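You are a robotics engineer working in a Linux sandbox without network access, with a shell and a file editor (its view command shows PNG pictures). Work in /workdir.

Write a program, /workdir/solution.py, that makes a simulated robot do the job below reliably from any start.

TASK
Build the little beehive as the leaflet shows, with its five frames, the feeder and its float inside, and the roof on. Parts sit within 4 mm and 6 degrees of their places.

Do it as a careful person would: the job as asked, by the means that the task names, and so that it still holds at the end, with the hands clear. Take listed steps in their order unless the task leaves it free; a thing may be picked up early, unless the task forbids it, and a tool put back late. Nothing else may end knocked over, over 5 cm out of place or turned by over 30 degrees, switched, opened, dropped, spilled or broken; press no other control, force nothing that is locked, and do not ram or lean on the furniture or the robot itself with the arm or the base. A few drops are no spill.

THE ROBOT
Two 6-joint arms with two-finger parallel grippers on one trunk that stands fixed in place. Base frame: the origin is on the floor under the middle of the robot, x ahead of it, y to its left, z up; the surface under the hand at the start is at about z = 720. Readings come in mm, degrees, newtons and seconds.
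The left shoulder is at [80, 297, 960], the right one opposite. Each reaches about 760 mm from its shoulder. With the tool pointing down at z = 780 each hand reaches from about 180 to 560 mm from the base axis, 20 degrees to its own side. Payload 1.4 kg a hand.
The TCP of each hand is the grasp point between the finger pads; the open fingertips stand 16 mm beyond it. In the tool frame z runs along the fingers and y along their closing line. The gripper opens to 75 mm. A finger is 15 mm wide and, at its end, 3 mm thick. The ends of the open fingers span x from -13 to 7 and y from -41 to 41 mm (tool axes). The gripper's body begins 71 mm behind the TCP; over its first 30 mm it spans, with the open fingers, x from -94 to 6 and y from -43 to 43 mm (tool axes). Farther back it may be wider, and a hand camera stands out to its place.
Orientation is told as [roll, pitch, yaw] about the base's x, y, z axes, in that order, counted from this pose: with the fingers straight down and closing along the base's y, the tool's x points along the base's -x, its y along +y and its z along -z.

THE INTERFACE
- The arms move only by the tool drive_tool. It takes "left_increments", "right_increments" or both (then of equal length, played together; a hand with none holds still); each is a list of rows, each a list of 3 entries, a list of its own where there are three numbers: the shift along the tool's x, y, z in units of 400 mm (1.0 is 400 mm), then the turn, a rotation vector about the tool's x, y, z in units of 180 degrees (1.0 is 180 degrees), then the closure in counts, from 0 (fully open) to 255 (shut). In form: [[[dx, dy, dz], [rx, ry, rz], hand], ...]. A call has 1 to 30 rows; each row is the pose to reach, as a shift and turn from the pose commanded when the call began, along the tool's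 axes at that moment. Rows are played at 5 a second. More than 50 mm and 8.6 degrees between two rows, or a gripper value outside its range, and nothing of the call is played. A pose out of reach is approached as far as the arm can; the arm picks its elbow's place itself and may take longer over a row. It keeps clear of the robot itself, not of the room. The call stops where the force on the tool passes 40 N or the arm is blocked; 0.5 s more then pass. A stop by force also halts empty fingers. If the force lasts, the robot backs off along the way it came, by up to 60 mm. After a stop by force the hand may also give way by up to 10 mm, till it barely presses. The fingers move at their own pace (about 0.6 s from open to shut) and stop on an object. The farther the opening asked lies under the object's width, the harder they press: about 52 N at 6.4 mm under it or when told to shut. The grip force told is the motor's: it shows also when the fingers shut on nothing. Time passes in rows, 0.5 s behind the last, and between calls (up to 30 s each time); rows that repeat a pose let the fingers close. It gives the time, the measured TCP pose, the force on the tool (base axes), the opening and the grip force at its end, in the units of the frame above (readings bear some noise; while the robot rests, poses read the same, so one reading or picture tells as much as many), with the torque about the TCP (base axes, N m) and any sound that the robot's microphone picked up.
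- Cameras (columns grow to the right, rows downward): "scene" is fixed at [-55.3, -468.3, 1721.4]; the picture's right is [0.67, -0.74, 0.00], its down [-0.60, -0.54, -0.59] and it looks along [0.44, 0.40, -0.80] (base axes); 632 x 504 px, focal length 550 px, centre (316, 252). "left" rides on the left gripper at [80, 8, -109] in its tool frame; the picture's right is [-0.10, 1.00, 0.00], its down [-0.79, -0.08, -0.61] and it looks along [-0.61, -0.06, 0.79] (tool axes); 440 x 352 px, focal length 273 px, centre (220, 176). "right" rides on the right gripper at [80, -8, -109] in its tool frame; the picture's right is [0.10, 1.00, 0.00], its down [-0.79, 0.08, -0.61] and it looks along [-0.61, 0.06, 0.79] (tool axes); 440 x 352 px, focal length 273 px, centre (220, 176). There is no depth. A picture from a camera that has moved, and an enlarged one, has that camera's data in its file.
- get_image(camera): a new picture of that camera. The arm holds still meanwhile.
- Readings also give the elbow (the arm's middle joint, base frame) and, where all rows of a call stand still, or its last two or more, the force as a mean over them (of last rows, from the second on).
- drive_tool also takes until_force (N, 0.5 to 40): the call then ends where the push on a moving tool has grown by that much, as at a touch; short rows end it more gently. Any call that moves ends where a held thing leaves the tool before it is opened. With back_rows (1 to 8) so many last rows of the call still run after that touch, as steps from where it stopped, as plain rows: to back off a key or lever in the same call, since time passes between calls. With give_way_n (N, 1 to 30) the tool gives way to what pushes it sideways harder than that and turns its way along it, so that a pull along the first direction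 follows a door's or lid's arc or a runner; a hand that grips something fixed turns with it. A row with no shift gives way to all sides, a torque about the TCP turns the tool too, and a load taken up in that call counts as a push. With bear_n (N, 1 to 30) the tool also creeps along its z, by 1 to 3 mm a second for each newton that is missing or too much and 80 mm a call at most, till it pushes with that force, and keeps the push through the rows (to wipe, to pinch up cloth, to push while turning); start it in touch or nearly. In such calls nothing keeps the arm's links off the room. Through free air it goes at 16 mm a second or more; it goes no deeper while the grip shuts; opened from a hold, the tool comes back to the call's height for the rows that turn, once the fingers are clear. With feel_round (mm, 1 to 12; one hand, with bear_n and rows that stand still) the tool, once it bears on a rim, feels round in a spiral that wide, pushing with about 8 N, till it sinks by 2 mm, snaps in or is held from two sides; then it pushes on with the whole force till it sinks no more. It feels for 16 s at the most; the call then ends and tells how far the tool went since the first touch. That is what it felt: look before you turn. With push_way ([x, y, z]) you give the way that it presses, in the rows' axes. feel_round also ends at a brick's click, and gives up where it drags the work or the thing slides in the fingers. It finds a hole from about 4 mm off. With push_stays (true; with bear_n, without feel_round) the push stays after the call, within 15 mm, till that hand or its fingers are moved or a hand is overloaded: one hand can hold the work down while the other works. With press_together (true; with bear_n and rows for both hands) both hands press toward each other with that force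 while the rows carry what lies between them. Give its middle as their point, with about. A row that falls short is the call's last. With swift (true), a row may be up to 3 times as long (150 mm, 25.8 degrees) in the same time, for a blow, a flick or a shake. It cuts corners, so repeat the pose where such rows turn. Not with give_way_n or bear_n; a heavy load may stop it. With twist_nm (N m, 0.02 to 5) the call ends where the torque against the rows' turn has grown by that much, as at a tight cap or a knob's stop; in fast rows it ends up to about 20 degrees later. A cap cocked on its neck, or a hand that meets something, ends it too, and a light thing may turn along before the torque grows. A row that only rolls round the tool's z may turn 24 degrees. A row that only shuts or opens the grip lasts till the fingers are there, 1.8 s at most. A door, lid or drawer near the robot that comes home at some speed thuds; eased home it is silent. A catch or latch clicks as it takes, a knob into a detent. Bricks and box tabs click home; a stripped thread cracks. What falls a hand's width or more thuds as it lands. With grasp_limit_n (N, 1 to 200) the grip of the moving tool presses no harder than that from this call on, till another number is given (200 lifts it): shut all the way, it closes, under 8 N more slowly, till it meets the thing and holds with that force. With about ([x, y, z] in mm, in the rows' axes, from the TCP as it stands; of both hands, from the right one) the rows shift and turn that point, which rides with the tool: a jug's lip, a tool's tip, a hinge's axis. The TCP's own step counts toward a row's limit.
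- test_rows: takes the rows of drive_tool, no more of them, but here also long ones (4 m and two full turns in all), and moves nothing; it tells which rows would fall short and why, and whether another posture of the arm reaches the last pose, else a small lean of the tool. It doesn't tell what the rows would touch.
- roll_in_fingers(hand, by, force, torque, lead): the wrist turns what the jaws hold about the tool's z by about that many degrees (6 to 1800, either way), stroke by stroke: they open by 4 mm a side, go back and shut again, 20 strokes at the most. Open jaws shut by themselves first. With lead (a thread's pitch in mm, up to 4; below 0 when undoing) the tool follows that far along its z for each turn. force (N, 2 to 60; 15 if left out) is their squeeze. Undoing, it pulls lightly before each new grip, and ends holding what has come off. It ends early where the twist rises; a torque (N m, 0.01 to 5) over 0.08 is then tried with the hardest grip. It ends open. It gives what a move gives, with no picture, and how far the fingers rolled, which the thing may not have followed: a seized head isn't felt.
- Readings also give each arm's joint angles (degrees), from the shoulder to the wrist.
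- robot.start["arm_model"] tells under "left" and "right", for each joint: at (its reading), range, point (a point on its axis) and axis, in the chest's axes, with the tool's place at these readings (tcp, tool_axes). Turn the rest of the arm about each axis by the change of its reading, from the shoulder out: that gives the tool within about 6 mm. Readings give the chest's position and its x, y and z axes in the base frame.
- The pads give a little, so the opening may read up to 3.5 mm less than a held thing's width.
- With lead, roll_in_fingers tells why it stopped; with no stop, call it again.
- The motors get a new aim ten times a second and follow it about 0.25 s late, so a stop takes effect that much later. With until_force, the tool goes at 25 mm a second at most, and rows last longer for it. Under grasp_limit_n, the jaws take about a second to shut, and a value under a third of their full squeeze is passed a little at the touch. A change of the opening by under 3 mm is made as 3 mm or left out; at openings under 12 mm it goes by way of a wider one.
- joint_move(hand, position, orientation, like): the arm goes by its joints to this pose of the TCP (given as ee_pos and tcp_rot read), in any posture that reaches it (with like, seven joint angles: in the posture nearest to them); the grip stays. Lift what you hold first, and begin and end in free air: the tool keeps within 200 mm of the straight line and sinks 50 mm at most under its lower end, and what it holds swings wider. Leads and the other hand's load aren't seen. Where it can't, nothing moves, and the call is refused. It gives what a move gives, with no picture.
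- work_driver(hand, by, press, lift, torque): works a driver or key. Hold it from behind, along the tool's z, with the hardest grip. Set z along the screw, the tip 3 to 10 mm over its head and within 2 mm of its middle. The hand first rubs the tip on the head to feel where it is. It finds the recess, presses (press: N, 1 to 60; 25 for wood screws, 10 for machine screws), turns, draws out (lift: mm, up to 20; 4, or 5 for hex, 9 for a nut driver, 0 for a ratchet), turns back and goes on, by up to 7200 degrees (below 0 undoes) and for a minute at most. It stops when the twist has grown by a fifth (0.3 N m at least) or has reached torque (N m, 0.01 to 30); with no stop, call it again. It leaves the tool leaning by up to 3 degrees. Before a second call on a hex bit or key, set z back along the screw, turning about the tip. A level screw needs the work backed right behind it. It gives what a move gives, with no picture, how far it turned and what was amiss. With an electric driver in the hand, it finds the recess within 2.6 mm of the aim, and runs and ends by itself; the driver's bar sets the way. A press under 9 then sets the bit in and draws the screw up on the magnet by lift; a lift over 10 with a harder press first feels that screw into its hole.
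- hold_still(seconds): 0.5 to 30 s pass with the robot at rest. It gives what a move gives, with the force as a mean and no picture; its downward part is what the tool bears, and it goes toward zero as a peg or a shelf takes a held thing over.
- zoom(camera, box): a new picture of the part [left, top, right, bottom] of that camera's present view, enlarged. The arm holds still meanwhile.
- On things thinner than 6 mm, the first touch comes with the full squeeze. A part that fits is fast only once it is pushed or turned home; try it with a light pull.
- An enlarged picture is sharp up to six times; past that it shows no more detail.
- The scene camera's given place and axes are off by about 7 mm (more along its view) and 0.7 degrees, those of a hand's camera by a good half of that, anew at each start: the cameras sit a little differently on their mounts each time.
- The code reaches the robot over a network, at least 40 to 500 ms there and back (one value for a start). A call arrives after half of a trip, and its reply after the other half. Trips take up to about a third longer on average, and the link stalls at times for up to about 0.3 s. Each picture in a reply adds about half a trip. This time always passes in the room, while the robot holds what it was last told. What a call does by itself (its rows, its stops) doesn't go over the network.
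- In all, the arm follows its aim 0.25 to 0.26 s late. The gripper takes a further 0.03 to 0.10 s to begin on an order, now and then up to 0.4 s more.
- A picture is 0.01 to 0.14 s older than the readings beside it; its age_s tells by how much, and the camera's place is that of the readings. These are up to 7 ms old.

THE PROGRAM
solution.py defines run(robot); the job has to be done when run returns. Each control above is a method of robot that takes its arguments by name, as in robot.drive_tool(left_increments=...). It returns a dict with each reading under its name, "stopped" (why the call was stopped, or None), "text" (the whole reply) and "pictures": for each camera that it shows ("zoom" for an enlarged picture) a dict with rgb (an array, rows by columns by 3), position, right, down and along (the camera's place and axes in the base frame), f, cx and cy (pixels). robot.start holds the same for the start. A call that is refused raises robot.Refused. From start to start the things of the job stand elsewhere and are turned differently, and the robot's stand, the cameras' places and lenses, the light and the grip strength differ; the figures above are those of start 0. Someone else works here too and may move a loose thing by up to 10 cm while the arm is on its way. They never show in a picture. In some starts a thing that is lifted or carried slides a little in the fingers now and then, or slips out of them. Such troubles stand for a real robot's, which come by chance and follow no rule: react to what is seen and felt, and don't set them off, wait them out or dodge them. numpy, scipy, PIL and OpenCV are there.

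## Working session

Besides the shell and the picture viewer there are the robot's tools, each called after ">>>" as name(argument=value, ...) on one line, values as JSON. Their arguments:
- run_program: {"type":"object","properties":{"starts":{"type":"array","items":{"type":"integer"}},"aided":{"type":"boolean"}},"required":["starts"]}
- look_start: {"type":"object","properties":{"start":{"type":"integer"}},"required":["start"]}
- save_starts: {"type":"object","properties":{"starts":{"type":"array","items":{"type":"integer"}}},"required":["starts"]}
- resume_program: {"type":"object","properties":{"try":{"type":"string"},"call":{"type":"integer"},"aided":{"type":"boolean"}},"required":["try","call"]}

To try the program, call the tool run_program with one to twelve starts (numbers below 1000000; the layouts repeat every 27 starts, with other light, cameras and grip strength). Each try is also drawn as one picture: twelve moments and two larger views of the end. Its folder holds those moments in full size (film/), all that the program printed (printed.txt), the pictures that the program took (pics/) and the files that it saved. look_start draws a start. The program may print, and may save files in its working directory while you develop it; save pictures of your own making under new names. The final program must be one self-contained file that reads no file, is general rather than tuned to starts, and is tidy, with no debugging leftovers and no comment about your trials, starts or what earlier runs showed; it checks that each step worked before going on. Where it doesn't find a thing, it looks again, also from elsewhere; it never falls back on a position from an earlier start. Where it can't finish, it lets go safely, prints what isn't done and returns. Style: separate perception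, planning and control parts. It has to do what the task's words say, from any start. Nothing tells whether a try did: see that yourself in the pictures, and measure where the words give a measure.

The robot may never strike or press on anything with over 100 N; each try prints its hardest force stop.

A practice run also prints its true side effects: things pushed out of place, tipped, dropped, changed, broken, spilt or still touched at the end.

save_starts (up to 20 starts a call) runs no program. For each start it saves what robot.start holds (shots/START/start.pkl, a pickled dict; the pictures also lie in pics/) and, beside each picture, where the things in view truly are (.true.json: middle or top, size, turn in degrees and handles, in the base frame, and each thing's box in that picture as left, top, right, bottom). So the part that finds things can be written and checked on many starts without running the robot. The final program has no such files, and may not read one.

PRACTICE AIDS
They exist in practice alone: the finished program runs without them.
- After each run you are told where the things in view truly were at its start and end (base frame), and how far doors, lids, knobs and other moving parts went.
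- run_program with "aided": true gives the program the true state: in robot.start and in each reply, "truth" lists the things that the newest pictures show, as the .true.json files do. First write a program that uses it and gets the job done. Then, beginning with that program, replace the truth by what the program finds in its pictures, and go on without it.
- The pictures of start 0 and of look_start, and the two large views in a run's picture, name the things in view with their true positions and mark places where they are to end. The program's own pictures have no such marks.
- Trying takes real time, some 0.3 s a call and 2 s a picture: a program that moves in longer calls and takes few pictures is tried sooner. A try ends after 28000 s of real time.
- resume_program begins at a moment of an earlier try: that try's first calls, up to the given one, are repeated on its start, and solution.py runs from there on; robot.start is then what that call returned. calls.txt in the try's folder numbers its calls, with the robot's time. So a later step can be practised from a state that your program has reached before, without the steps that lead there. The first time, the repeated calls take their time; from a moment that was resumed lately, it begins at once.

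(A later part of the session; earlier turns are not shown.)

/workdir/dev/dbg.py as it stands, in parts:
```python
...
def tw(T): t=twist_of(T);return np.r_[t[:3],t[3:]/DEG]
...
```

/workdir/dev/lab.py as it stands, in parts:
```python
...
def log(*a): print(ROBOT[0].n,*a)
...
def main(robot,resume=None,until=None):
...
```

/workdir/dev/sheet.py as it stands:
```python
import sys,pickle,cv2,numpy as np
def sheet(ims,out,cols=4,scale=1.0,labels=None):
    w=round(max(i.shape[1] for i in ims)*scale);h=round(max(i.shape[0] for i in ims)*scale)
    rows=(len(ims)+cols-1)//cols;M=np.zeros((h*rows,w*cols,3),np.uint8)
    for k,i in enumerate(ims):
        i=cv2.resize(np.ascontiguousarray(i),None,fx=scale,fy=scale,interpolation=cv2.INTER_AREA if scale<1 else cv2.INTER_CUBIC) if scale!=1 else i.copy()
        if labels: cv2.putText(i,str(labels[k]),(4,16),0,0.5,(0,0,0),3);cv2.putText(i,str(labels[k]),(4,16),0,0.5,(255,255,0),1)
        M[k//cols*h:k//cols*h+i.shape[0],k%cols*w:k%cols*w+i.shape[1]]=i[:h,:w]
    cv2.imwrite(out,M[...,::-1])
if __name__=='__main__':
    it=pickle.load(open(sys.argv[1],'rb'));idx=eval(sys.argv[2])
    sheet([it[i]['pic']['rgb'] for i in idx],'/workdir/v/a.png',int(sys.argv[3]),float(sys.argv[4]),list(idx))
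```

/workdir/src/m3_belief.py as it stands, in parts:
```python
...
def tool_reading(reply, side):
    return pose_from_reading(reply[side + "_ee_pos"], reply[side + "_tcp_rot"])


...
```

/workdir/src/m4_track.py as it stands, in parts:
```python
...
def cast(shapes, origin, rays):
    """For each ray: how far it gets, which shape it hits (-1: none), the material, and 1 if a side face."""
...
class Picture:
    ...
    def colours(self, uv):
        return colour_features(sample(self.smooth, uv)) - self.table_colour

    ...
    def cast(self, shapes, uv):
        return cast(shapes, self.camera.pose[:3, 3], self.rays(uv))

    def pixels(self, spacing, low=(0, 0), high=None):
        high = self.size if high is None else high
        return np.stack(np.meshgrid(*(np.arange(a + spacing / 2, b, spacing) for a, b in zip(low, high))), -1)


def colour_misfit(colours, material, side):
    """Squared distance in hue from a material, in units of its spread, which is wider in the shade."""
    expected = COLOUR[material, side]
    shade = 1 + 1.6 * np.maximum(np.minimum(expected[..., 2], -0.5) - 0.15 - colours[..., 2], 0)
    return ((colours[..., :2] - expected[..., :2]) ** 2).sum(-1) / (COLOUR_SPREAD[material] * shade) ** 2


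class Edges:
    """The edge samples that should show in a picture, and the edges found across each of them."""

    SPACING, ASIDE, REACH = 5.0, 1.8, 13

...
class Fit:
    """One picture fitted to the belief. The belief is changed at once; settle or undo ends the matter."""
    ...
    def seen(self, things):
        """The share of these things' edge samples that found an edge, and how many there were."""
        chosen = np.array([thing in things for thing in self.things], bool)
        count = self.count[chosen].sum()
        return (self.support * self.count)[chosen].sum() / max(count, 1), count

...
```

```bash
cd /workdir; cat src/ma_scout.py src/mb_build.py dev/lab.py solution.py
```

```text
from m9_hand import *

# ======================================================================================
# Control 2: moving the cameras, to find things and to learn the arms' errors
# ======================================================================================


def other_side(side):
    return SIDES[side == "left"]


def bearing_from(side, target):
    return np.arctan2(*(target - SHOULDER[side])[1::-1]) / DEG


class Scout:
    # Spots (x, y) of the bench that the left hand searches; the right hand takes their mirror images.
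    LOOKOUTS = ((420, 350), (430, 680), (400, 60), (240, 400), (240, 80), (520, 200))

    def __init__(self, belief, eyes, hands):
        self.belief, self.eyes, self.hands = belief, eyes, hands

    def park(self, side):
        if self.hands[side].load is None and gap(self.hands[side].pose, PARKED[side])[0] > 30:
            self.hands[side].travel(PARKED[side])

    def turn_to(self, side, target, distance, elevation, bearing=None, keep_off=()):
        """Points a hand's camera at a place, clear of some more shapes; tells whether it could."""
        hand = self.hands[side]
        space = hand.space()
        for tool in viewpoints(self.belief, side, target, distance, elevation, bearing)[:150]:
            if space.room(tool) > 30 and clearance(space.points(tool), keep_off, 50) >= 50 and space.route(hand.pose, tool):
                hand.travel(tool)
                return True
        return False

    def search(self, camera, wanted, around=None):
        """Takes a picture, corrects the belief by it, and searches it for those of the wanted things that are lost."""
        picture = self.eyes.take(camera, around)
        self.eyes.fit(picture).settle()
        for thing in wanted:
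            if thing.lost:
                self.eyes.find(picture, thing)

    def confirm(self, thing, side=None, elevation=60, aside=0):
        """Looks at a thing from near by; a loose thing that doesn't show there is lost again."""
        side = side or SIDES[int(thing.middle[1] < 0)]
        distance = 300 if thing.name in SMALL else 380
        if self.turn_to(side, thing.middle, distance, elevation, bearing_from(side, thing.middle) + aside):
            fit = self.eyes.look(side, shaky=[thing])
            if fit.denies(self.belief.family(thing)):
                thing.lost = True
                self.eyes.find(fit.picture, thing)

    def locate(self, wanted):
        """Searches for lost things: with the fixed camera, then with the hands' cameras from ever other places."""
        unsure = [thing for thing in wanted if thing.lost]
        free = [side for side in SIDES if self.hands[side].load is None]
        for side in free:
            self.park(side)
        views = [("scene", None, 0)] + [(side, np.array([x, y * (1 if side == "left" else -1), TABLE + 20.0]), aside)
                                        for aside in (0, 60, -60) for x, y in self.LOOKOUTS for side in free]
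        for camera, spot, aside in views:
            if spot is None or self.turn_to(camera, spot, 400, 62, bearing_from(camera, spot) + aside):
                self.search(camera, unsure)
            for thing in list(unsure):
                if not thing.lost:
                    self.confirm(thing, None if len(free) == 2 else free[0])
                    if not thing.lost:
                        unsure.remove(thing)
            if not unsure:
                return
        raise Trouble("can't find: " + ", ".join(thing.name for thing in unsure))

    def survey(self):
        """Finds everything, then looks from more sides till both arms' errors are well known."""
        things = self.belief.things
        for stage in STAGES:
            self.locate([things[name] for name in stage])
        for side, rack in (("left", "wall rack"), ("right", "frame rack")):
            self.park(other_side(side))
            for name, elevation, aside in (("floor", 70, 60), (rack, 50, -50), ("floor", 45, -30)):
                self.confirm(things[name], side, elevation, aside)

    def watch(self, side, target, keep_off):
        """Sets a hand to watch a place from the side, out of the way of these shapes; else parks it."""
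        hand = self.hands[side]
        uv, depth = self.eyes.picture_from(side, self.eyes.lenses[side]).project(target)
        well_placed = 330 < depth < 620 and np.abs(uv - (220, 110)).max() < 75
        if well_placed and clearance(hand.space().points(hand.pose), keep_off, 50) >= 50:
            return True
        if self.turn_to(side, target, 450, 42, keep_off=keep_off):
            return True
        self.park(side)
        return False
from ma_scout import *

# ======================================================================================
# Control 3: the job
# ======================================================================================


class Moved(Trouble):
    """A thing isn't where it was when the plan was made."""


def arm_shapes(side, tools, opening):
    """What an arm takes up at these tool poses."""
    shapes = []
    for tool in tools:
        links = link_poses(shift(*SHOULDER[side]), joint_angles(side, tool))
        shapes += hand_shapes(tool, opening)[:1] + [(shape, links[k]) for k, shape in LINKS.items()]
    return shapes


def miss(thing, pose):
    """How far a thing's corners are from where they would be at this pose: sideways, and upward."""
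    off = thing.corners - moved(pose, thing.shape.corners)
    return np.linalg.norm(off[:, :2], axis=1).max(), off[:, 2]


class Builder:
    def __init__(self, robot):
        self.belief = Belief(robot.start)
        self.eyes = Eyes(robot, self.belief)
        self.hands = {side: Hand(robot, self.belief, side) for side in SIDES}
        self.scout = Scout(self.belief, self.eyes, self.hands)
        self.floor = self.belief.things["floor"]
        self.watcher = None
        self.placed = {}

    # ---- looking

    def look(self, hand, things, shaky=()):
        """Looks at some things with the working hand's camera and a second one; returns the fits."""
        around = np.concatenate([thing.corners for thing in things])
        return [self.eyes.look(hand.side, shaky=shaky), self.eyes.look(self.watcher or "scene", around, shaky)]

    def sight(self, hand, thing):
        """Makes sure that a thing which stands on the bench, or rides on one that does, is still where it was."""
        root, before = thing.line[-1], thing.pose
        if root.name not in RACKS:
            self.eyes.loosen(root, 0.25)
        family = self.belief.family(root)
        fit = self.eyes.look(hand.side, shaky=[root] * (root.name not in RACKS))
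        if fit.denies(family) and root.name not in RACKS:
            root.lost = True
            if not self.eyes.find(fit.picture, root):
                self.scout.locate([root])
                raise Moved(f"the {root.name} has been moved")
        if (np.array(gap(before, thing.pose)) > (15, 8)).any():
            raise Moved(f"the {root.name} has been moved")

    def clear_for(self, side, way, target=None):
        """Gets the other hand out of a way, to watch the target if there is one."""
        other = other_side(side)
        keep_off = arm_shapes(side, way[::max(1, len(way) // 8)] + way[-1:], 40)
        self.watcher = None
        if target is None:
            self.scout.park(other)
        elif self.scout.watch(other, target, keep_off):
            self.watcher = other

    # ---- taking

    def reach(self, hand, thing, tool, opening):
        """Brings the open fingers around a thing; the tool's pose is given in the thing's axes."""
        hand.grip(opening)
        hand.travel(lifted(thing.pose @ tool, HOVER))
        self.sight(hand, thing)
        hand.move((lifted(thing.pose @ tool, 25), hand.SLOW))
        hand.learn()
        for _ in range(3):
            goal = thing.pose @ tool
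            hand.move((lifted(goal, 7), hand.SLOW), (goal, hand.CREEP))
            hand.learn()
            self.eyes.look(hand.side)
            distance, angle = gap(hand.pose, thing.pose @ tool)
            log("reach", thing.name, tw(inv(thing.pose @ tool) @ hand.pose))
            if distance < 1.3 and angle < 1.2:
                return

    def take(self, hand, thing, grips, grip):
        """Grips a thing and lifts it clear."""
        self.reach(hand, thing, grips.open[grip], grips.opening)
        hand.grip(0)
        if not -3.6 < hand.opening - grips.width < 2.5:
            hand.grip(grips.opening)
            hand.move((lifted(hand.pose, HOVER), hand.SLOW))
            raise Trouble(f"the fingers didn't shut on the {thing.name}")
        self.belief.attach(thing, hand.model)
        hand.load = thing
        pads = grips.held[grip] @ shift(0, 0, 10)
        skew = gap(grips.open[grip], grips.held[grip])[1]
        self.belief.loosen(thing, spread(np.array([0.7, 1.5, 0.7]) + skew / 8, np.array([1, 0.7, 1]) + skew / 4), pads)
        self.belief.observe(thing, hand.model, inv(grips.held[grip]), spread((np.inf, 0.3, np.inf), (0.4, np.inf, 0.3)), pads)
        hand.move((lifted(hand.pose, 10), hand.CREEP), (lifted(hand.pose, HOVER), hand.SLOW), jolt=0.1)
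        self.check_hold(hand, grips)
        self.eyes.look(hand.side, shaky=[thing])
        log("in hand", hand.opening, tw(inv(grips.held[grip]) @ inv(thing.local)))

    def check_hold(self, hand, grips):
        if hand.opening < grips.width - 3.6:
            raise Trouble(f"the {hand.load.name} has slipped from the fingers")

    def let_go(self, hand, opening, parent):
        thing, hand.load = hand.load, None
        self.belief.attach(thing, parent)
        hand.grip(opening)
        hand.move((hand.pose @ shift(0, 0, -10), hand.CREEP), (lifted(hand.pose @ shift(0, 0, -10), HOVER - 10), hand.SLOW), jolt=0.1)

    # ---- setting a part in

    def target(self, step, pose):
        """Where a pose of the plan (hive axes) truly lies, given how the guides of this step sit in the hive."""
        if not step.guides:
            return self.floor.pose @ pose
        plans = np.array([self.placed[name] for name in step.guides])
        actual = [inv(self.floor.pose) @ self.belief.things[name].pose @ inv(plan) for name, plan in zip(step.guides, plans)]
        if len(actual) == 1:
            return self.floor.pose @ actual[0] @ pose
        lugs = np.array([[pose[0, 3], plan[1, 3], pose[2, 3]] for plan in plans])
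        back, front = (moved(T, lug) - lug for T, lug in zip(actual, lugs))
        skew = np.arctan2(front[0] - back[0], lugs[0, 1] - lugs[1, 1]) / DEG
        return self.floor.pose @ shift(*(back + front) / 2) @ pose @ turn("z", skew)

    def align(self, hand, goal, tolerance):
        """Brings the load to a pose in free air, always coming from above so that the joints' friction acts alike."""
        thing = hand.load
        for _ in range(5):
            tool = goal() @ inv(thing.local)
            hand.move((lifted(tool, 7), hand.SLOW), (tool, hand.CREEP))
            hand.learn()
            self.look(hand, [thing, self.floor], [thing])
            foot = thing.shape.corners[::2] if thing.shape.bounds[1, 2] > 100 else thing.shape.corners
            off = moved(thing.pose, foot) - moved(goal(), foot)
            log("align", tw(inv(goal()) @ thing.pose), "%.2f" % self.belief.doubt(thing, self.floor))
            if np.abs(off[:, :2] @ goal()[:2, :2]).max() < tolerance and np.abs(off[:, 2]).max() < 1.5:
                return

    def after_touch(self, hand):
        self.eyes.loosen(self.floor, 0.1)
        self.eyes.loosen(hand.load, 0.1)
        self.look(hand, [hand.load, self.floor], [hand.load, self.floor])

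    def pass_rim(self, hand, entry, rim):
        """Gets the load past a narrow opening: straight if it will go, else by feeling round."""
        thing = hand.load
        for _ in range(3):
            self.align(hand, lambda: lifted(entry(), rim + 3), 0.6)
            hand.move((lifted(entry(), max(rim - 6, 0)) @ inv(thing.local), hand.CREEP), jolt=0.1)
            self.after_touch(hand)
            log("pushed", tw(inv(entry()) @ thing.pose))
            if miss(thing, entry())[1].max() < rim - 2:
                return
            hand.bear(5, feel=4)
            self.after_touch(hand)
            log("felt", tw(inv(entry()) @ thing.pose))
            if miss(thing, entry())[1].max() < rim - 2:
                return
        raise Trouble(f"the {thing.name} won't go in")

    def set_in(self, hand, step, spin):
        thing = hand.load

        def entry():
            return self.target(step, step.entry) @ spin

        self.eyes.loosen(thing, 0.2)
        hand.travel(entry() @ shift(0, 0, step.stroke) @ inv(thing.local))
        self.check_hold(hand, step.grips)
        self.eyes.loosen(self.floor, 0.25)
        self.look(hand, [thing, self.floor], [thing, self.floor])
        if not step.rims or step.stroke > step.rims[0] + 40:
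            self.align(hand, lambda: entry() @ shift(0, 0, step.stroke - 5), 1.2)
        for rim in step.rims:
            self.pass_rim(hand, entry, rim)
        if miss(thing, entry())[1].max() > 1:
            tool = entry() @ inv(thing.local)
            hand.move((lifted(tool, min(6, miss(thing, entry())[1].min())), hand.SLOW), (lifted(tool, -0.5), hand.CREEP), jolt=0.1)
            self.after_touch(hand)
        log("down", tw(inv(entry()) @ thing.pose))
        self.let_go(hand, step.grips.width + (4 if "runner" in step.name or "block" in step.name else 9), self.floor)

    def check_place(self, hand, step, spin):
        thing = self.belief.things[step.name]
        place = inv(self.floor.pose) @ self.target(step, step.place) @ spin
        if step.entry is step.place:
            self.belief.loosen(thing, spread((0.5, 0.5, 1.0), 0.4))
        else:
            self.belief.put(thing, self.floor, place, spread((0.7, 0.7, 2.0), 1.0))
        self.eyes.loosen(self.floor, 0.1)
        fits = self.look(hand, [thing, self.floor], [self.floor])
        log("placed", tw(inv(step.place @ spin) @ thing.local), [fit.seen([thing]) for fit in fits])
        self.placed[step.name] = step.place @ spin

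    def install(self, step):
        thing = self.belief.things[step.name]
        plan = plan_transfer(self.belief, thing, step.grips, self.floor.pose @ step.entry @ step.spins, step.stroke)
        if plan is None:
            raise Trouble(f"no way to bring the {step.name} to its place")
        hand, spin = self.hands[plan.side], step.spins[plan.target]
        log("plan", step.name, plan.side, plan.grip)
        self.clear_for(plan.side, plan.way, moved(self.floor.pose, (0, 0, POST_TOP)))
        self.take(hand, thing, step.grips, plan.grip)
        self.set_in(hand, step, spin)
        self.check_place(hand, step, spin)

    # ---- making room

    def set_aside(self, step, path):
        thing, grips = self.belief.things[step.name], ROUGH_GRIPS[step.name]
        spots = spots_aside(self.belief, step, path)[:300]
        plan = plan_transfer(self.belief, thing, grips, spots, HOVER)
        if plan is None:
            raise Trouble(f"no way to set the {step.name} aside")
        hand, spot = self.hands[plan.side], spots[plan.target]
        self.clear_for(plan.side, plan.way)
        self.take(hand, thing, grips, plan.grip)
        hand.travel(lifted(spot, HOVER) @ inv(thing.local))
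        self.check_hold(hand, grips)
        self.eyes.look(hand.side, shaky=[thing])
        hand.move((lifted(spot, 6) @ inv(thing.local), hand.SLOW), (lifted(spot, -1.5) @ inv(thing.local), hand.CREEP), jolt=0.1)
        self.let_go(hand, grips.opening, None)
        self.stand(thing, thing.pose, 0.4)
        self.sight(hand, thing)

    def stand(self, thing, pose, doubt):
        """The thing stands on the bench at about this pose."""
        self.belief.put(thing, None, on_table(*pose[:2, 3], yaw_of(pose)), doubt * self.eyes.NUDGE + spread((0, 0, 0.1), (0.03, 0.03, 0)))

    def slide(self, path):
        """Slides the hive along a path, with a new grip wherever the arm's reach ends."""
        while len(path) > 1:
            plan = plan_slide(self.belief, path)
            if plan is None:
                raise Trouble("no way to slide the hive")
            side, handle, grips, grasp, reach = plan
            hand = self.hands[side]
            self.clear_for(side, list(path @ grasp))
            self.reach(hand, handle, inv(handle.pose) @ self.floor.pose @ grasp, grips.opening)
            hand.grip(0)
            grasp = inv(self.floor.pose) @ hand.pose
            hand.move(*((T @ grasp, (8, 2.5)) for T in path[1:reach]), jolt=0.1)
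            self.stand(self.floor, hand.pose @ inv(grasp), 0.6)
            hand.grip(grips.opening)
            hand.move((lifted(hand.pose, HOVER), hand.SLOW), jolt=0.1)
            self.sight(hand, self.floor)
            log("slid", tw(inv(path[reach - 1]) @ self.floor.pose))
            path = path[reach - 1:]

    def is_easy(self, step):
        plan = plan_transfer(self.belief, self.belief.things[step.name], step.grips, self.floor.pose @ step.entry @ step.spins, step.stroke)
        return plan is not None and self.belief.arms[plan.side].slack(np.array(plan.way[-2:])).min() > 6

    def prepare(self, steps):
        """Moves the hive and small parts as needed for the first of these steps and those after it."""
        if steps[0].name in (STEPS[0].name, "crown board") or not self.is_easy(steps[0]):
            path, aside = Sites(self.belief).choose(steps)
            log("site", len(path), path[-1][:2, 3], yaw_of(path[-1]), [a.name for a in aside])
            for step in steps:
                if self.belief.things[step.name] in aside:
                    self.set_aside(step, path)
            self.slide(path)
            if steps[0].name in ROUGH_GRIPS and not self.is_easy(steps[0]):
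                self.set_aside(steps[0], self.floor.pose[None])

    def do(self, k):
        for attempt in range(4):
            try:
                self.prepare(STEPS[k:])
                return self.install(STEPS[k])
            except Moved as trouble:
                print(trouble)
"harness for experiments: logs calls, saves overlays, checkpoints"
from dbg import *
import builtins,time,os,traceback
def log(*a): print(ROBOT[0].n,*a)
builtins.log=log;builtins.tw=tw
from mb_build import *
class Logged:
    def __init__(s,robot): s.r=robot;s.n=0;s.start=robot.start;s.Refused=robot.Refused;s.truth={}
    def __getattr__(s,k):
        f=getattr(s.r,k)
        def g(**a):
            s.n+=1;s.last=r=f(**a)
            for t in r.get('truth') or []: s.truth.setdefault(t['name'],[]);s.truth[t['name']]=[u for u in s.truth[t['name']] if u['n']==s.n]+[dict(t,n=s.n)]
            if k=='drive_tool':
                side='left' if 'left_increments' in a else 'right'
                with open('looks.txt','a') as o: print(s.n,'drive',side,len(a[side+'_increments']),r[side+'_ee_pos'],r[side+'_force'],r[side+'_grip_width'],r['stopped'] or '',[l for l in r['text'].split('\n') if not l.startswith(('left','right','time','chest','truth'))],file=o)
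                if r['stopped'] or 'sound' in r['text'] or 'heard' in r['text']: log('!!',r['stopped'],[l for l in r['text'].split('\n') if 'sound' in l or 'heard' in l])
            return r
        return g
_settle=Fit.settle;ROBOT=[None]
def settle(f):
    _settle(f);os.makedirs('ov',exist_ok=True);n=ROBOT[0].n
    cv2.imwrite(f'ov/{n:04d}.jpg',overlay(f,1.5 if f.picture.size[0]<500 else 1.0444)[...,::-1],[cv2.IMWRITE_JPEG_QUALITY,92])
    with open('looks.txt','a') as o: print(n,f.picture.camera.name,round(f.picture.focal),' '.join(f'{t.name}:{q:.2f}/{c}' for t,q,c in zip(f.things,f.support,f.count) if c>5),file=o)
Fit.settle=settle
def start_no(): return int(os.getcwd().split('start')[-1].split('_')[0])
def wire(B,r):
    for o in (B.eyes,*B.hands.values()): o.robot=r
def save(B,name):
    r=ROBOT[0];wire(B,None);pickle.dump((r.n,B),open(f'cp{r.n}.pkl','wb'));wire(B,r);log('== checkpoint',name,'t=%.0f'%(time.time()-T0[0]))
def load(robot,path):
    n,B=pickle.load(open(glob.glob('/workdir/runs/%03d_*/cp%d.pkl'%path)[0],'rb'));r=ROBOT[0]=Logged(robot);r.n=n;wire(B,r)
    for t in B.belief.things.values(): t.shape=SHAPES[KIND.get(t.name,t.name)]
    return B
T0=[time.time()]
def begin(robot,resume=None):
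    if resume: return load(robot,resume)
    ROBOT[0]=Logged(robot);B=Builder(ROBOT[0]);B.scout.survey()
    L=true_layout(start_no())
    log('survey',' '.join('%s %.0f/%.0f;'%(n,gap(L[n],B.belief.things[n].pose)[0],(yaw_of(inv(L[n])@B.belief.things[n].pose)+(90 if n!='floor' else 180))%(180 if n!='floor' else 360)-(90 if n!='floor' else 180)) for n in L))
    return B
def main(robot,resume=None,until=None):
    B=begin(robot,resume)
    for k,s in enumerate(STEPS):
        if s.name in B.placed: continue
        save(B,s.name)
        if s.name==until: break
        B.do(k)
    return B
import sys; sys.path.insert(0,'/workdir/dev')
from lab import *
def run(robot): main(robot,until='entrance block')
```

```bash
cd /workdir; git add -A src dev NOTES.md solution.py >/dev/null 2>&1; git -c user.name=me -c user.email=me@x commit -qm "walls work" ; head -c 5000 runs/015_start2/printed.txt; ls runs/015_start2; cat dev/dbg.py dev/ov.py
```

```text
53 survey floor 4/-0; wall rack 5/-0; runner rack 4/-0; frame rack 3/-0; crown board 6/-0; entrance block 5/-0; float 2/-0;
53 == checkpoint end wall 1 t=94
53 site 14 [351.31 151.89] -143.22118677037227 ['cork']
59 reach cork [-1.17  0.6  -0.84 -0.76 -0.23 -1.45]
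61 reach cork [-0.36 -0.09  0.07 -0.51 -0.04 -0.61]
64 in hand 31.9 [-0.15 -0.1   0.95 -0.08  0.2   0.  ]
77 reach floor [-1.39  1.15  0.97  0.11 -0.04 -0.11]
79 reach floor [-0.19 -0.7  -0.24 -0.37 -0.12  0.32]
86 slid [-3.58  5.02  0.01  0.    0.   -1.27]
86 plan end wall 1 left 6
93 reach end wall 1 [-0.94 -0.72 -1.39 -0.28 -0.16  0.08]
95 reach end wall 1 [-0.22 -1.01  0.19  0.16  0.36  0.11]
98 in hand 9.3 [-0.88 -0.14  2.48  0.21 -0.07  0.07]
104 align [-1.74  1.34 -2.31  0.06  0.59 -0.04] 0.20
107 align [-1.38 -1.2  -0.01 -0.07  0.15  0.02] 0.18
110 align [-0.79  0.69  0.36 -0.13  0.14  0.39] 0.17
113 align [-0.16  0.32 -0.07  0.02 -0.12  0.05] 0.16
116 pushed [  1.19   0.33 109.67   0.26  -0.29  -0.06]
119 down [ 1.65  0.97  0.13  0.56 -0.26  0.03]
123 placed [ 1.6   0.73  0.14  0.07 -0.23 -0.15] [(np.float64(0.7971276117959208), np.int64(69)), (np.float64(0.8660421363200141), np.int64(95))]
123 == checkpoint end wall 2 t=227
123 plan end wall 2 left 7
129 reach end wall 2 [-1.2  -0.57  0.24  0.03 -0.04  0.4 ]
131 reach end wall 2 [ 0.26 -0.2  -0.04  0.   -0.08  0.22]
134 in hand 9.3 [ 0.18  0.05  0.45 -0.03 -0.13  0.05]
140 align [-3.67 -0.63 -1.11 -0.3   0.74  0.3 ] 0.33
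143 align [-1.87  0.34 -0.95  0.21  0.3   0.3 ] 0.29
146 align [ 1.9   0.65  0.87 -0.06 -0.19 -0.05] 0.26
149 align [-1.33 -3.67 -2.87 -0.32  0.16 -0.29] 0.24
152 align [ 2.17  1.59  2.24  0.35 -0.27 -0.24] 0.22
155 pushed [  0.76   0.47 109.4    0.35  -0.23  -0.27]
158 down [ 0.44 -0.08  0.95  0.12 -0.18 -0.12]
162 placed [-0.08 -0.06  0.15  0.21 -0.12 -0.12] [(np.float64(0.7501415673649868), np.int64(53)), (np.float64(0.8870976133274387), np.int64(80))]
162 == checkpoint back wall t=279
162 plan back wall left 2
169 reach back wall [-0.74 -0.99  0.47  0.22 -0.05  0.13]
171 reach back wall [ 0.78 -0.54  0.58 -0.02  0.42 -0.11]
174 in hand 9.5 [ 1.04 -0.01  1.99 -0.07 -0.07 -0.02]
180 align [-0.06 -1.83 -1.87 -0.51 -0.45  0.4 ] 0.37
183 align [ 0.56 -0.21 -1.14  0.19 -0.05 -0.1 ] 0.31
186 pushed [  0.23   0.03 109.65   0.18   0.01  -0.1 ]
189 down [ 0.78  0.02  1.92  0.17  0.19 -0.1 ]
193 placed [ 1.13 -0.4   0.44 -0.13 -0.25 -0.12] [(np.float64(0.6767154569080976), np.int64(180)), (np.float64(0.8573104182507305), np.int64(246))]
193 == checkpoint front wall t=321
193 plan front wall left 7
199 reach front wall [-1.82 -0.68 -1.03  0.07  0.28  0.37]
201 reach front wall [ 0.32  0.13  0.77  0.23 -0.1  -0.32]
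204 in hand 9.5 [ 0.78  0.02  1.15 -0.22 -0.12  0.14]
210 align [-3.39  1.4  -1.41  0.17  1.01 -0.18] 0.48
213 align [ 0.37  0.02 -0.4   0.27  0.13  0.01] 0.42
216 pushed [ -0.03  -0.93 108.89  -0.07  -0.09   0.03]
219 down [-4.48 -1.49  1.17 -0.55  2.77  0.48]
223 placed [-0.33 -1.36 -0.09 -0.66 -0.49  0.08] [(np.float64(0.5360299814195507), np.int64(152)), (np.float64(0.6004367448281354), np.int64(60))]
223 == checkpoint entrance block t=361
calls.txt
cp123.pkl
cp162.pkl
cp193.pkl
cp223.pkl
cp53.pkl
film
film.png
looks.txt
ov
pics
printed.txt
solution.py
"development helpers: overlays, truth"
import sys,pickle,glob,json
sys.path.insert(0,'/workdir/src');sys.path.insert(0,'/workdir/dev')
from m4_track import *
from sheet import sheet
np.set_printoptions(precision=2,suppress=True,linewidth=170)
def tw(T): t=twist_of(T);return np.r_[t[:3],t[3:]/DEG]
def overlay(fit,sc=2):
    P=fit.picture;im=cv2.resize(np.ascontiguousarray(P.rgb),None,fx=sc,fy=sc,interpolation=cv2.INTER_CUBIC)
    if not fit.things: return im
    e=Edges(P,fit.things,[(t.shape,t.pose) for t in fit.things]+fit.others)
    if len(e.uv):
        _,m=e.match(np.zeros(len(e.uv)),np.full(len(e.uv),.9))
        for (u,v),g in zip(e.uv*sc-.5,m): cv2.circle(im,(int(u*16),int(v*16)),14,(0,255,255) if g>.5 else (255,0,255),-1,cv2.LINE_AA,4)
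    return im
def truth_of(start,extra=()):
    th={}
    for t in [t for f in glob.glob(f'/workdir/shots/*/pics/*.true.json') if int(f.split('/')[3])%27==start%27 for t in json.load(open(f))['things']]+list(extra): th.setdefault(t['name'],set()).add((*t['centre'],t['yaw']))
    return th
def true_layout(start,extra=()):
    th=truth_of(start,extra);x,y=min(th['notched runner'],key=lambda c:c[1])[:2];c=list(th['hive floor'])[0]
    L={'floor':on_table(c[0],c[1],c[3])@shift(0,19,0),'wall rack':on_table(x,y+83.1),'runner rack':on_table(x,y),'frame rack':on_table(x+30,y-342.3)}
    for n,s,e in (('crown board','crown board',0),('hive roof','roof',0),('entrance block','entrance block',0),('feeder float','float',90),('feed hole cork','cork',0)):
        if n in th: c=list(th[n])[0];L[s]=on_table(c[0],c[1],c[3]+e)
    return L
def init_truth(b,start,extra=(),mm=1.,deg=1.):
    for n,T in true_layout(start,extra).items(): b.put(b.things[n],None,T,spread((mm,mm,.1),(.03,.03,deg)))
import sys,glob,cv2
from sheet import sheet
run=glob.glob(f'/workdir/runs/{int(sys.argv[1]):03d}_*')[0];idx=eval(sys.argv[2]);have=sorted(int(f[-8:-4]) for f in glob.glob(run+'/ov/*.jpg'))
idx=[i for i in have if i in idx] if isinstance(idx,range) else [have[i] if i<0 else i for i in idx]
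sheet([cv2.imread(f'{run}/ov/{i:04d}.jpg')[...,::-1] for i in idx],'/workdir/v/a.png',int(sys.argv[3]) if len(sys.argv)>3 else 3,float(sys.argv[4]) if len(sys.argv)>4 else .7,idx)bash: git: command not found
```

View /workdir/start0/pics/000_scene.png

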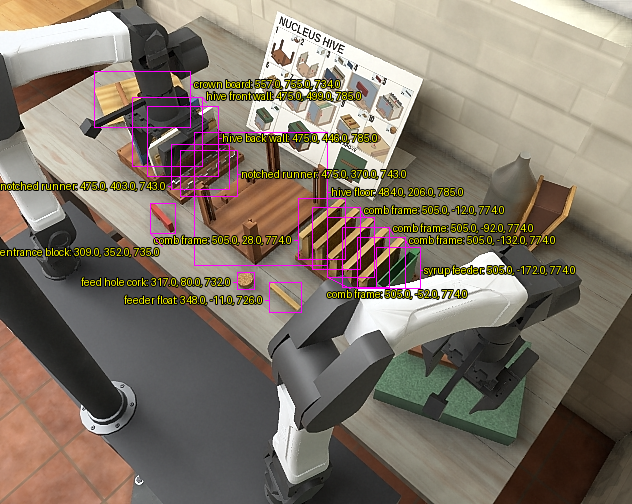

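```bash
cd /workdir; mkdir -p bak; cp -r src bak/src_a; cd dev; python3 ov.py 15 "range(215,224)" 3 0.75; grep -E "^2(1[4-9]|2[0-3])" ../runs/015_start2/looks.txt | cut -c1-260
```

```text
214 drive left 3 [301.6, 209.6, 946.7] [1.8, -1.8, -0.5] 9.5  []
215 left camera 273 wall rack:0.86/79 back wall:0.86/144 front wall:0.71/129 end wall 2:0.86/43 runner rack:0.86/26 runner 1:0.67/44 runner 2:0.46/59 floor:0.65/73 crown board:0.70/106
216 right camera 503 wall rack:0.74/7 back wall:0.87/232 front wall:0.60/43 end wall 1:0.91/121 end wall 2:0.85/77 runner rack:0.65/8 runner 1:0.77/10 frame rack:0.93/26 frame 1:0.76/37 floor:0.83/216 crown board:0.78/11
217 drive left 13 [300.8, 210.7, 838.1] [0.7, -0.2, 4.9] 9.5  []
218 left camera 273 wall rack:0.89/71 back wall:0.74/75 front wall:0.18/30 end wall 1:0.69/47 end wall 2:0.90/17 runner rack:0.91/25 runner 1:0.48/21 runner 2:0.40/48 floor:0.75/128 crown board:0.74/62
219 right camera 596 back wall:0.87/278 front wall:0.60/43 end wall 1:0.89/136 end wall 2:0.86/57 frame rack:0.84/10 floor:0.81/214
220 drive left 3 [300.6, 210.8, 837.7] [0.4, -0.6, 1.3] 19.5  []
221 drive left 8 [297.1, 206.4, 875.6] [0.1, 0.0, -2.4] 19.5  []
222 left camera 273 wall rack:0.83/71 back wall:0.82/155 front wall:0.54/152 end wall 2:0.83/67 runner rack:0.92/25 runner 1:0.51/27 runner 2:0.41/54 floor:0.63/110 crown board:0.70/82
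223 right camera 596 back wall:0.87/277 front wall:0.60/60 end wall 1:0.90/126 end wall 2:0.87/72 runner rack:0.86/13 frame rack:0.84/10 floor:0.81/205
```

View /workdir/v/a.png

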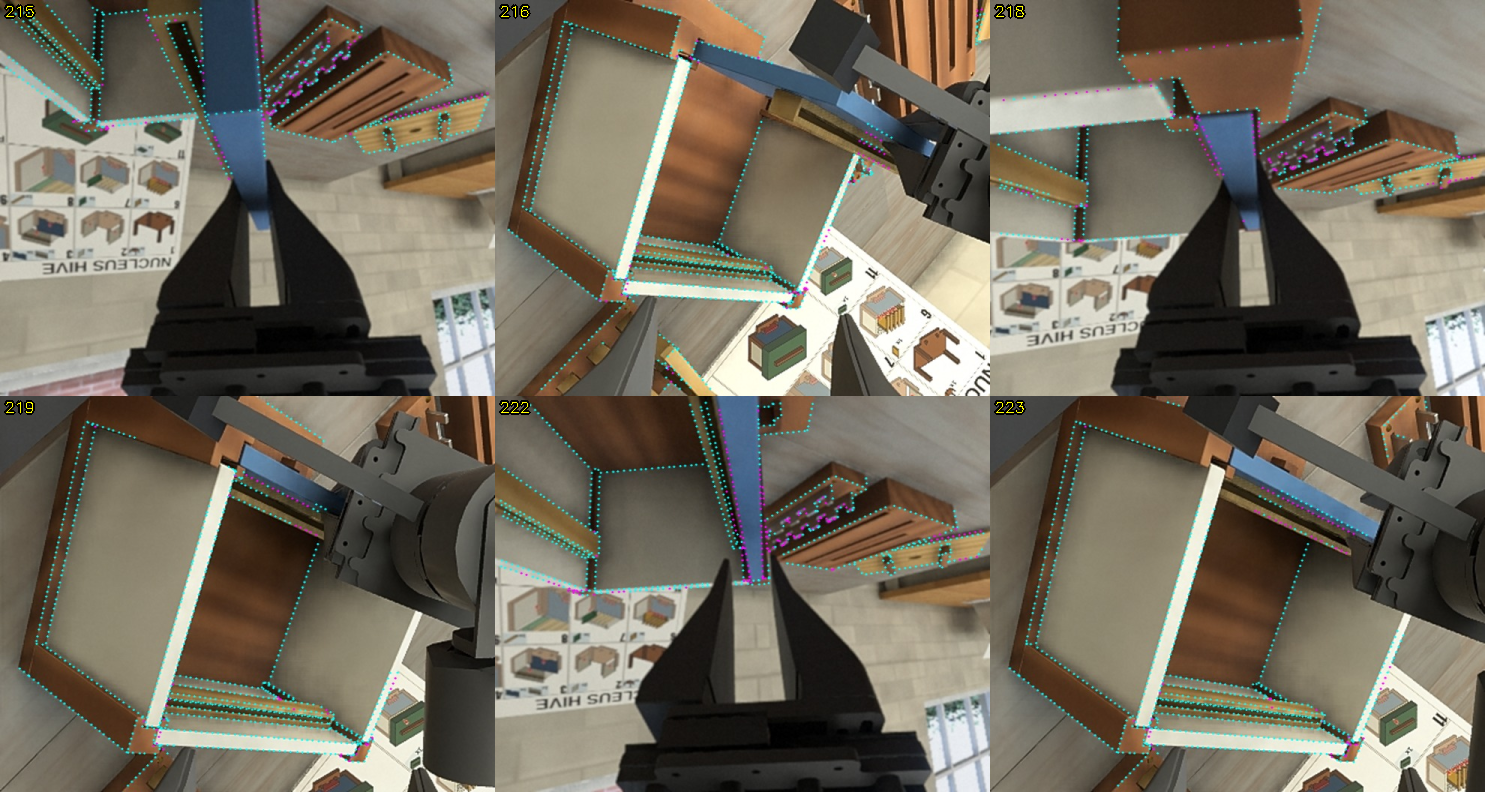

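```bash
cd /workdir; python3 -c "
import cv2,numpy as np
r='runs/015_start2/ov/'
a=[cv2.resize(cv2.imread(r+'%04d.jpg'%n)[y:y+220,x:x+200],None,fx=2.4,fy=2.4,interpolation=cv2.INTER_CUBIC) for n,x,y in ((215,220,60),(218,220,110),(222,240,50))]
cv2.imwrite('v/a.png',np.hstack(a))"; ls runs/015_start2/pics | tail -5
```

```text
255_zoom.png
258_left.json
258_left.png
259_zoom.json
259_zoom.png
```

View /workdir/v/a.png

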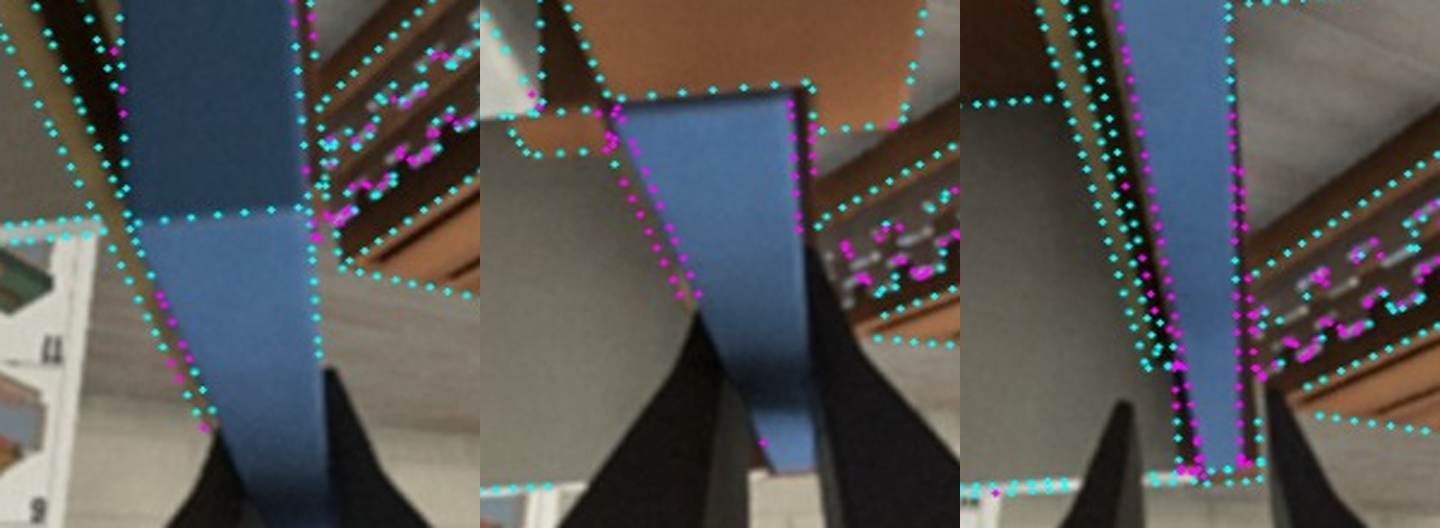

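```bash
cd /workdir; python3 - <<'E'
import re
p='src/m4_track.py';s=open(p).read()
s=s.replace('''def colour_misfit(colours, material, side):
    """Squared distance in hue from a material, in units of its spread, which is wider in the shade."""
    expected = COLOUR[material, side]
    shade = 1 + 1.6 * np.maximum(np.minimum(expected[..., 2], -0.5) - 0.15 - colours[..., 2], 0)
    return ((colours[..., :2] - expected[..., :2]) ** 2).sum(-1) / (COLOUR_SPREAD[material] * shade) ** 2
''','''def colour_misfit(colours, material, side):
    """Squared distance in hue from a material, in units of its spread, which is wider in the shade.

    Gloss changes how rich a colour shows, so some of that is forgiven.
    """
    expected = COLOUR[material, side]
    hue = expected[..., :2]
    richness = np.clip((colours[..., :2] * hue).sum(-1) / ((hue ** 2).sum(-1) + 1e-6), 0.9, 1.35)
    shade = 1 + 1.6 * np.maximum(np.minimum(expected[..., 2], -0.5) - 0.15 - colours[..., 2], 0)
    return ((colours[..., :2] - richness[..., None] * hue) ** 2).sum(-1) / (COLOUR_SPREAD[material] * shade) ** 2
''')
open(p,'w').write(s)
p='dev/lab.py';s=open(p).read()
s=s.replace('''Fit.settle=settle''','''    if f.things:
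        P=f.picture;uv=P.pixels(9).reshape(-1,2);sh=[(t.shape,t.pose) for t in f.things]+f.others
        c=[np.array(P.cast(sh,uv+d)[1:]) for d in ((0,0),(2.5,0),(-2.5,0),(0,2.5),(0,-2.5))];ok=np.all([(x==c[0]).all(0) for x in c],0)&(c[0][0]>=0)&(c[0][0]<len(f.things))
        if ok.any():
            with open('colours.bin','ab') as o: pickle.dump((n,P.camera.name,[t.name for t in f.things],f.support,c[0][:,ok].astype(np.int8),P.colours(uv[ok]).astype(np.float16)),o)
Fit.settle=settle''')
s=s.replace("def log(*a): print(ROBOT[0].n,*a)","def log(*a): print(ROBOT[0].n,*a,flush=True)")
s=s.replace("    for t in B.belief.things.values(): t.shape","    if 'left_ee_pos' in robot.start: log('replay off',[tw(inv(a.reading)@tool_reading(robot.start,s)) for s,a in B.belief.arms.items()])\n    for t in B.belief.things.values(): t.shape")
open(p,'w').write(s)
p='src/mb_build.py';s=open(p).read()
s=s.replace("[fit.seen([thing]) for fit in fits])","['%.2f/%d'%fit.seen([thing]) for fit in fits])")
open(p,'w').write(s)
E
cat > solution.py <<'E'
import sys; sys.path.insert(0,'/workdir/dev')
from lab import *
def run(robot): main(robot,resume=(15,223),until='frame 1')
E
```

```text
(no output)
```

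>>> resume_program(try="015_start2", call=223)

```text
start 2: the program ran to its end; ended at 521 s after 110 calls; force stops 0; side effects: none; picture: runs/016_start2/film.png
truly, at the start (base frame, mm): hive floor middle [441.0, 185.0, 785.0], turned 97.0 degrees; hive end wall middle [475.0, 580.0, 785.0], turned -90.0 degrees; hive end wall middle [475.0, 543.0, 785.0], turned -90.0 degrees; hive front wall middle [475.0, 500.0, 785.0], turned 0.0 degrees; hive back wall middle [475.0, 447.0, 785.0], turned 0.0 degrees; notched runner middle [475.0, 403.0, 743.0], turned 0.0 degrees; notched runner middle [475.0, 370.0, 743.0], turned 0.0 degrees; comb frame middle [505.0, 28.0, 774.0], turned -90.0 degrees; comb frame middle [505.0, -12.0, 774.0], turned -90.0 degrees; comb frame middle [505.0, -52.0, 774.0], turned -90.0 degrees; comb frame middle [505.0, -92.0, 774.0], turned -90.0 degrees; comb frame middle [505.0, -132.0, 774.0], turned -90.0 degrees; syrup feeder middle [505.0, -172.0, 774.0], turned -90.0 degrees; feeder float middle [291.0, -266.0, 726.0], turned 158.0 degrees; entrance block middle [291.0, 600.0, 735.0], turned 76.0 degrees; crown board middle [513.0, 765.0, 734.0], turned 152.0 degrees
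truly, at the end (base frame, mm): hive floor middle [344.0, 166.0, 785.0], turned -144.0 degrees; hive end wall middle [441.0, 212.0, 792.0], turned -145.0 degrees; hive end wall middle [270.0, 88.0, 792.0], turned -144.0 degrees; hive front wall middle [314.0, 206.0, 792.0], turned 36.0 degrees; hive back wall middle [395.0, 93.0, 792.0], turned -144.0 degrees; notched runner middle [316.0, 199.0, 833.0], turned 36.0 degrees; notched runner middle [391.0, 99.0, 828.0], turned 36.0 degrees; comb frame middle [505.0, 28.0, 774.0], turned -90.0 degrees; comb frame middle [505.0, -12.0, 774.0], turned -90.0 degrees; comb frame middle [505.0, -52.0, 774.0], turned -90.0 degrees; comb frame middle [505.0, -92.0, 774.0], turned -90.0 degrees; comb frame middle [505.0, -132.0, 774.0], turned -90.0 degrees; syrup feeder middle [505.0, -172.0, 774.0], turned -90.0 degrees; feeder float middle [291.0, -266.0, 726.0], turned 158.0 degrees; entrance block middle [304.0, 220.0, 750.0], turned 36.0 degrees; crown board middle [513.0, 765.0, 734.0], turned 152.0 degrees
223 replay off [array([-0.3 , -0.09,  0.11,  0.  , -0.1 , -0.  ]), array([ 0.01, -0.19, -0.32, -0.1 , -0.07,  0.07])]
223 == checkpoint entrance block t=298
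223 plan entrance block left 4
229 reach entrance block [ 0.29 -0.35 -0.52 -0.12  0.03  0.04]
232 in hand 11.0 [ 0.72  0.03 -1.22  0.02  0.19  0.02]
238 align [ 0.62 -0.76  1.14  0.12  0.09  0.07] 0.24
241 align [-0.63  0.78 -0.29 -0.1  -0.07  0.06] 0.21
244 align [ 0.12  0.2  -0.66 -0.06 -0.03  0.15] 0.19
247 pushed [-0.21 -0.39 -0.57 -0.09  0.08  0.1 ]
247 down [-0.21 -0.39 -0.57 -0.09  0.08  0.1 ]
251 placed [-0.01 -0.03  0.01  0.    0.    0.01] ['0.13/64', '0.06/13']
251 == checkpoint runner 1 t=342
251 plan runner 1 left 4
257 reach runner 1 [1.05 0.17 0.75 0.2  0.13 0.02]
259 reach runner 1 [-1.49  1.03 -1.6  -0.11 -0.16 -0.03]
261 reach runner 1 [ 0.71  0.67 -0.29 -0.16 -0.04  0.01]
264 in hand 2.4 [ 1.22 -0.16  0.    0.22  1.13 -0.08]
270 align [ 0.72 -0.31  1.41 -0.24  0.36  0.05] 0.32
273 align [-1.08 -0.33 -0.7   0.09  0.34 -0.12] 0.27
276 align [-0.82  0.74  0.06  0.34 -0.3   0.18] 0.23
279 align [ 0.8  -0.83  0.05  0.04 -0.39  0.16] 0.22
282 align [ 0.29  0.24  0.48 -0.03 -0.1  -0.15] 0.20
285 pushed [ 0.79 -0.1   1.1   0.13 -2.3  -0.03]
288 felt [-0.02  0.3  -5.31  1.25 -0.14 -0.1 ]
288 down [-0.02  0.3  -5.31  1.25 -0.14 -0.1 ]
292 placed [-1.94  0.91  4.09 -0.33  0.27 -0.44] ['0.50/100', '0.74/67']
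292 == checkpoint runner 2 t=444
292 plan runner 2 left 4
298 reach runner 2 [-1.92 -1.73 -0.27  0.17 -0.59 -0.07]
300 reach runner 2 [-0.11 -1.37  0.72  0.1   0.01 -0.15]
302 reach runner 2 [ 1.33  0.25  0.95 -0.02  0.08 -0.07]
305 in hand 2.5 [ 1.43 -0.19 -0.01  0.17  0.11  0.13]
311 align [ 4.41 -7.28 -4.45 -1.39 -1.8   0.38] 0.38
314 align [-0.07 -0.64 -1.16  0.31  0.05  0.15] 0.32
317 align [ 0.05  0.98 -0.72  0.29 -0.04  0.21] 0.28
320 align [ 0.16  1.12  0.31 -0.14 -0.01 -0.18] 0.25
323 align [ 0.37  0.62 -0.88 -0.    0.05 -0.16] 0.23
326 pushed [-0.77 -0.28  0.26 -0.05  0.59  0.1 ]
329 down [-0.83 -0.28 -0.69 -0.03  0.93 -0.06]
333 placed [ 0.62 -0.67  3.18 -0.1   2.06 -1.17] ['0.40/85', '0.39/57']
333 == checkpoint frame 1 t=509
```

```bash
cd /workdir/dev; python3 ov.py 16 "[243,246,247,250,251,281,284,285,287,288,291,292]" 4 0.58
```

```text
(no output)
```

View /workdir/v/a.png

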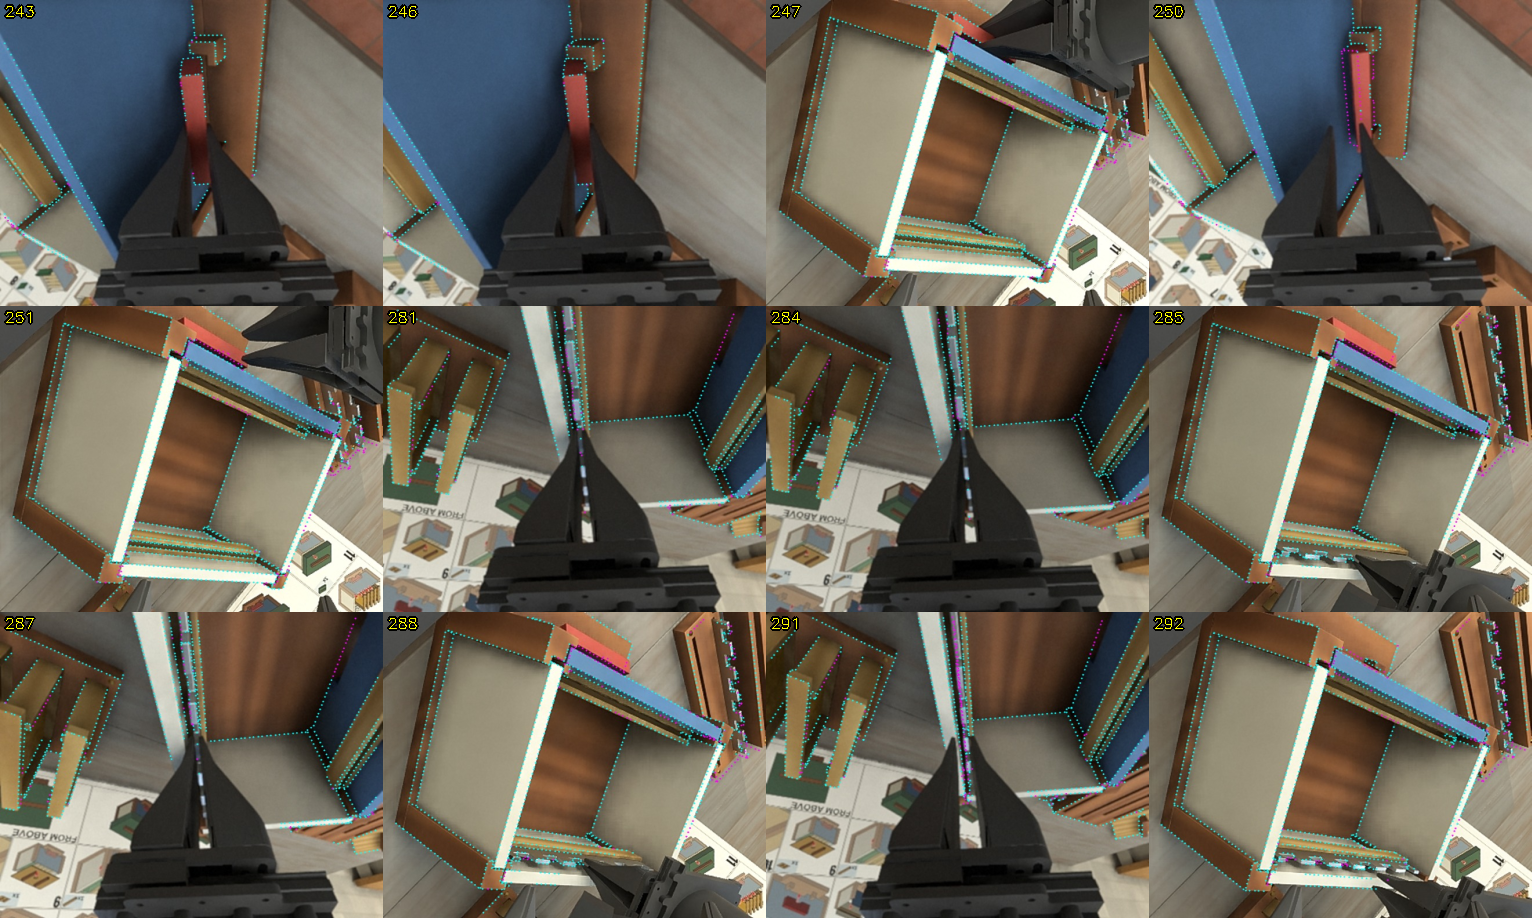

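```bash
cd /workdir/dev; python3 ov.py 16 "[325,326,328,329,332,333]" 3 0.78; grep -E "^(28[2-9]|290|32[3-9]|33[0-3]) drive" ../runs/016_start2/looks.txt | cut -c1-330
```

```text
283 drive left 3 [387.4, 100.6, 856.2] [-5.8, 3.1, 1.6] 2.4  []
286 drive left 1 [387.3, 98.3, 850.3] [-0.9, 1.7, 8.9] 2.4  ['the left tool went since the first touch: [1.0, -0.3, -4.4]']
289 drive left 3 [385.7, 100.0, 850.8] [-3.6, 2.3, 0.7] 8.8  []
290 drive left 8 [388.9, 96.6, 884.3] [1.5, 0.3, -2.9] 8.8  []
324 drive left 3 [310.0, 198.0, 856.3] [0.6, 1.4, 2.8] 2.5  []
327 drive left 2 [310.1, 197.7, 855.1] [2.5, 1.1, 0.3] 2.5  []
330 drive left 3 [311.2, 196.7, 854.9] [3.1, -0.6, -0.3] 7.0  []
331 drive left 8 [307.2, 194.5, 893.3] [0.4, 0.0, -2.5] 7.0  []
```

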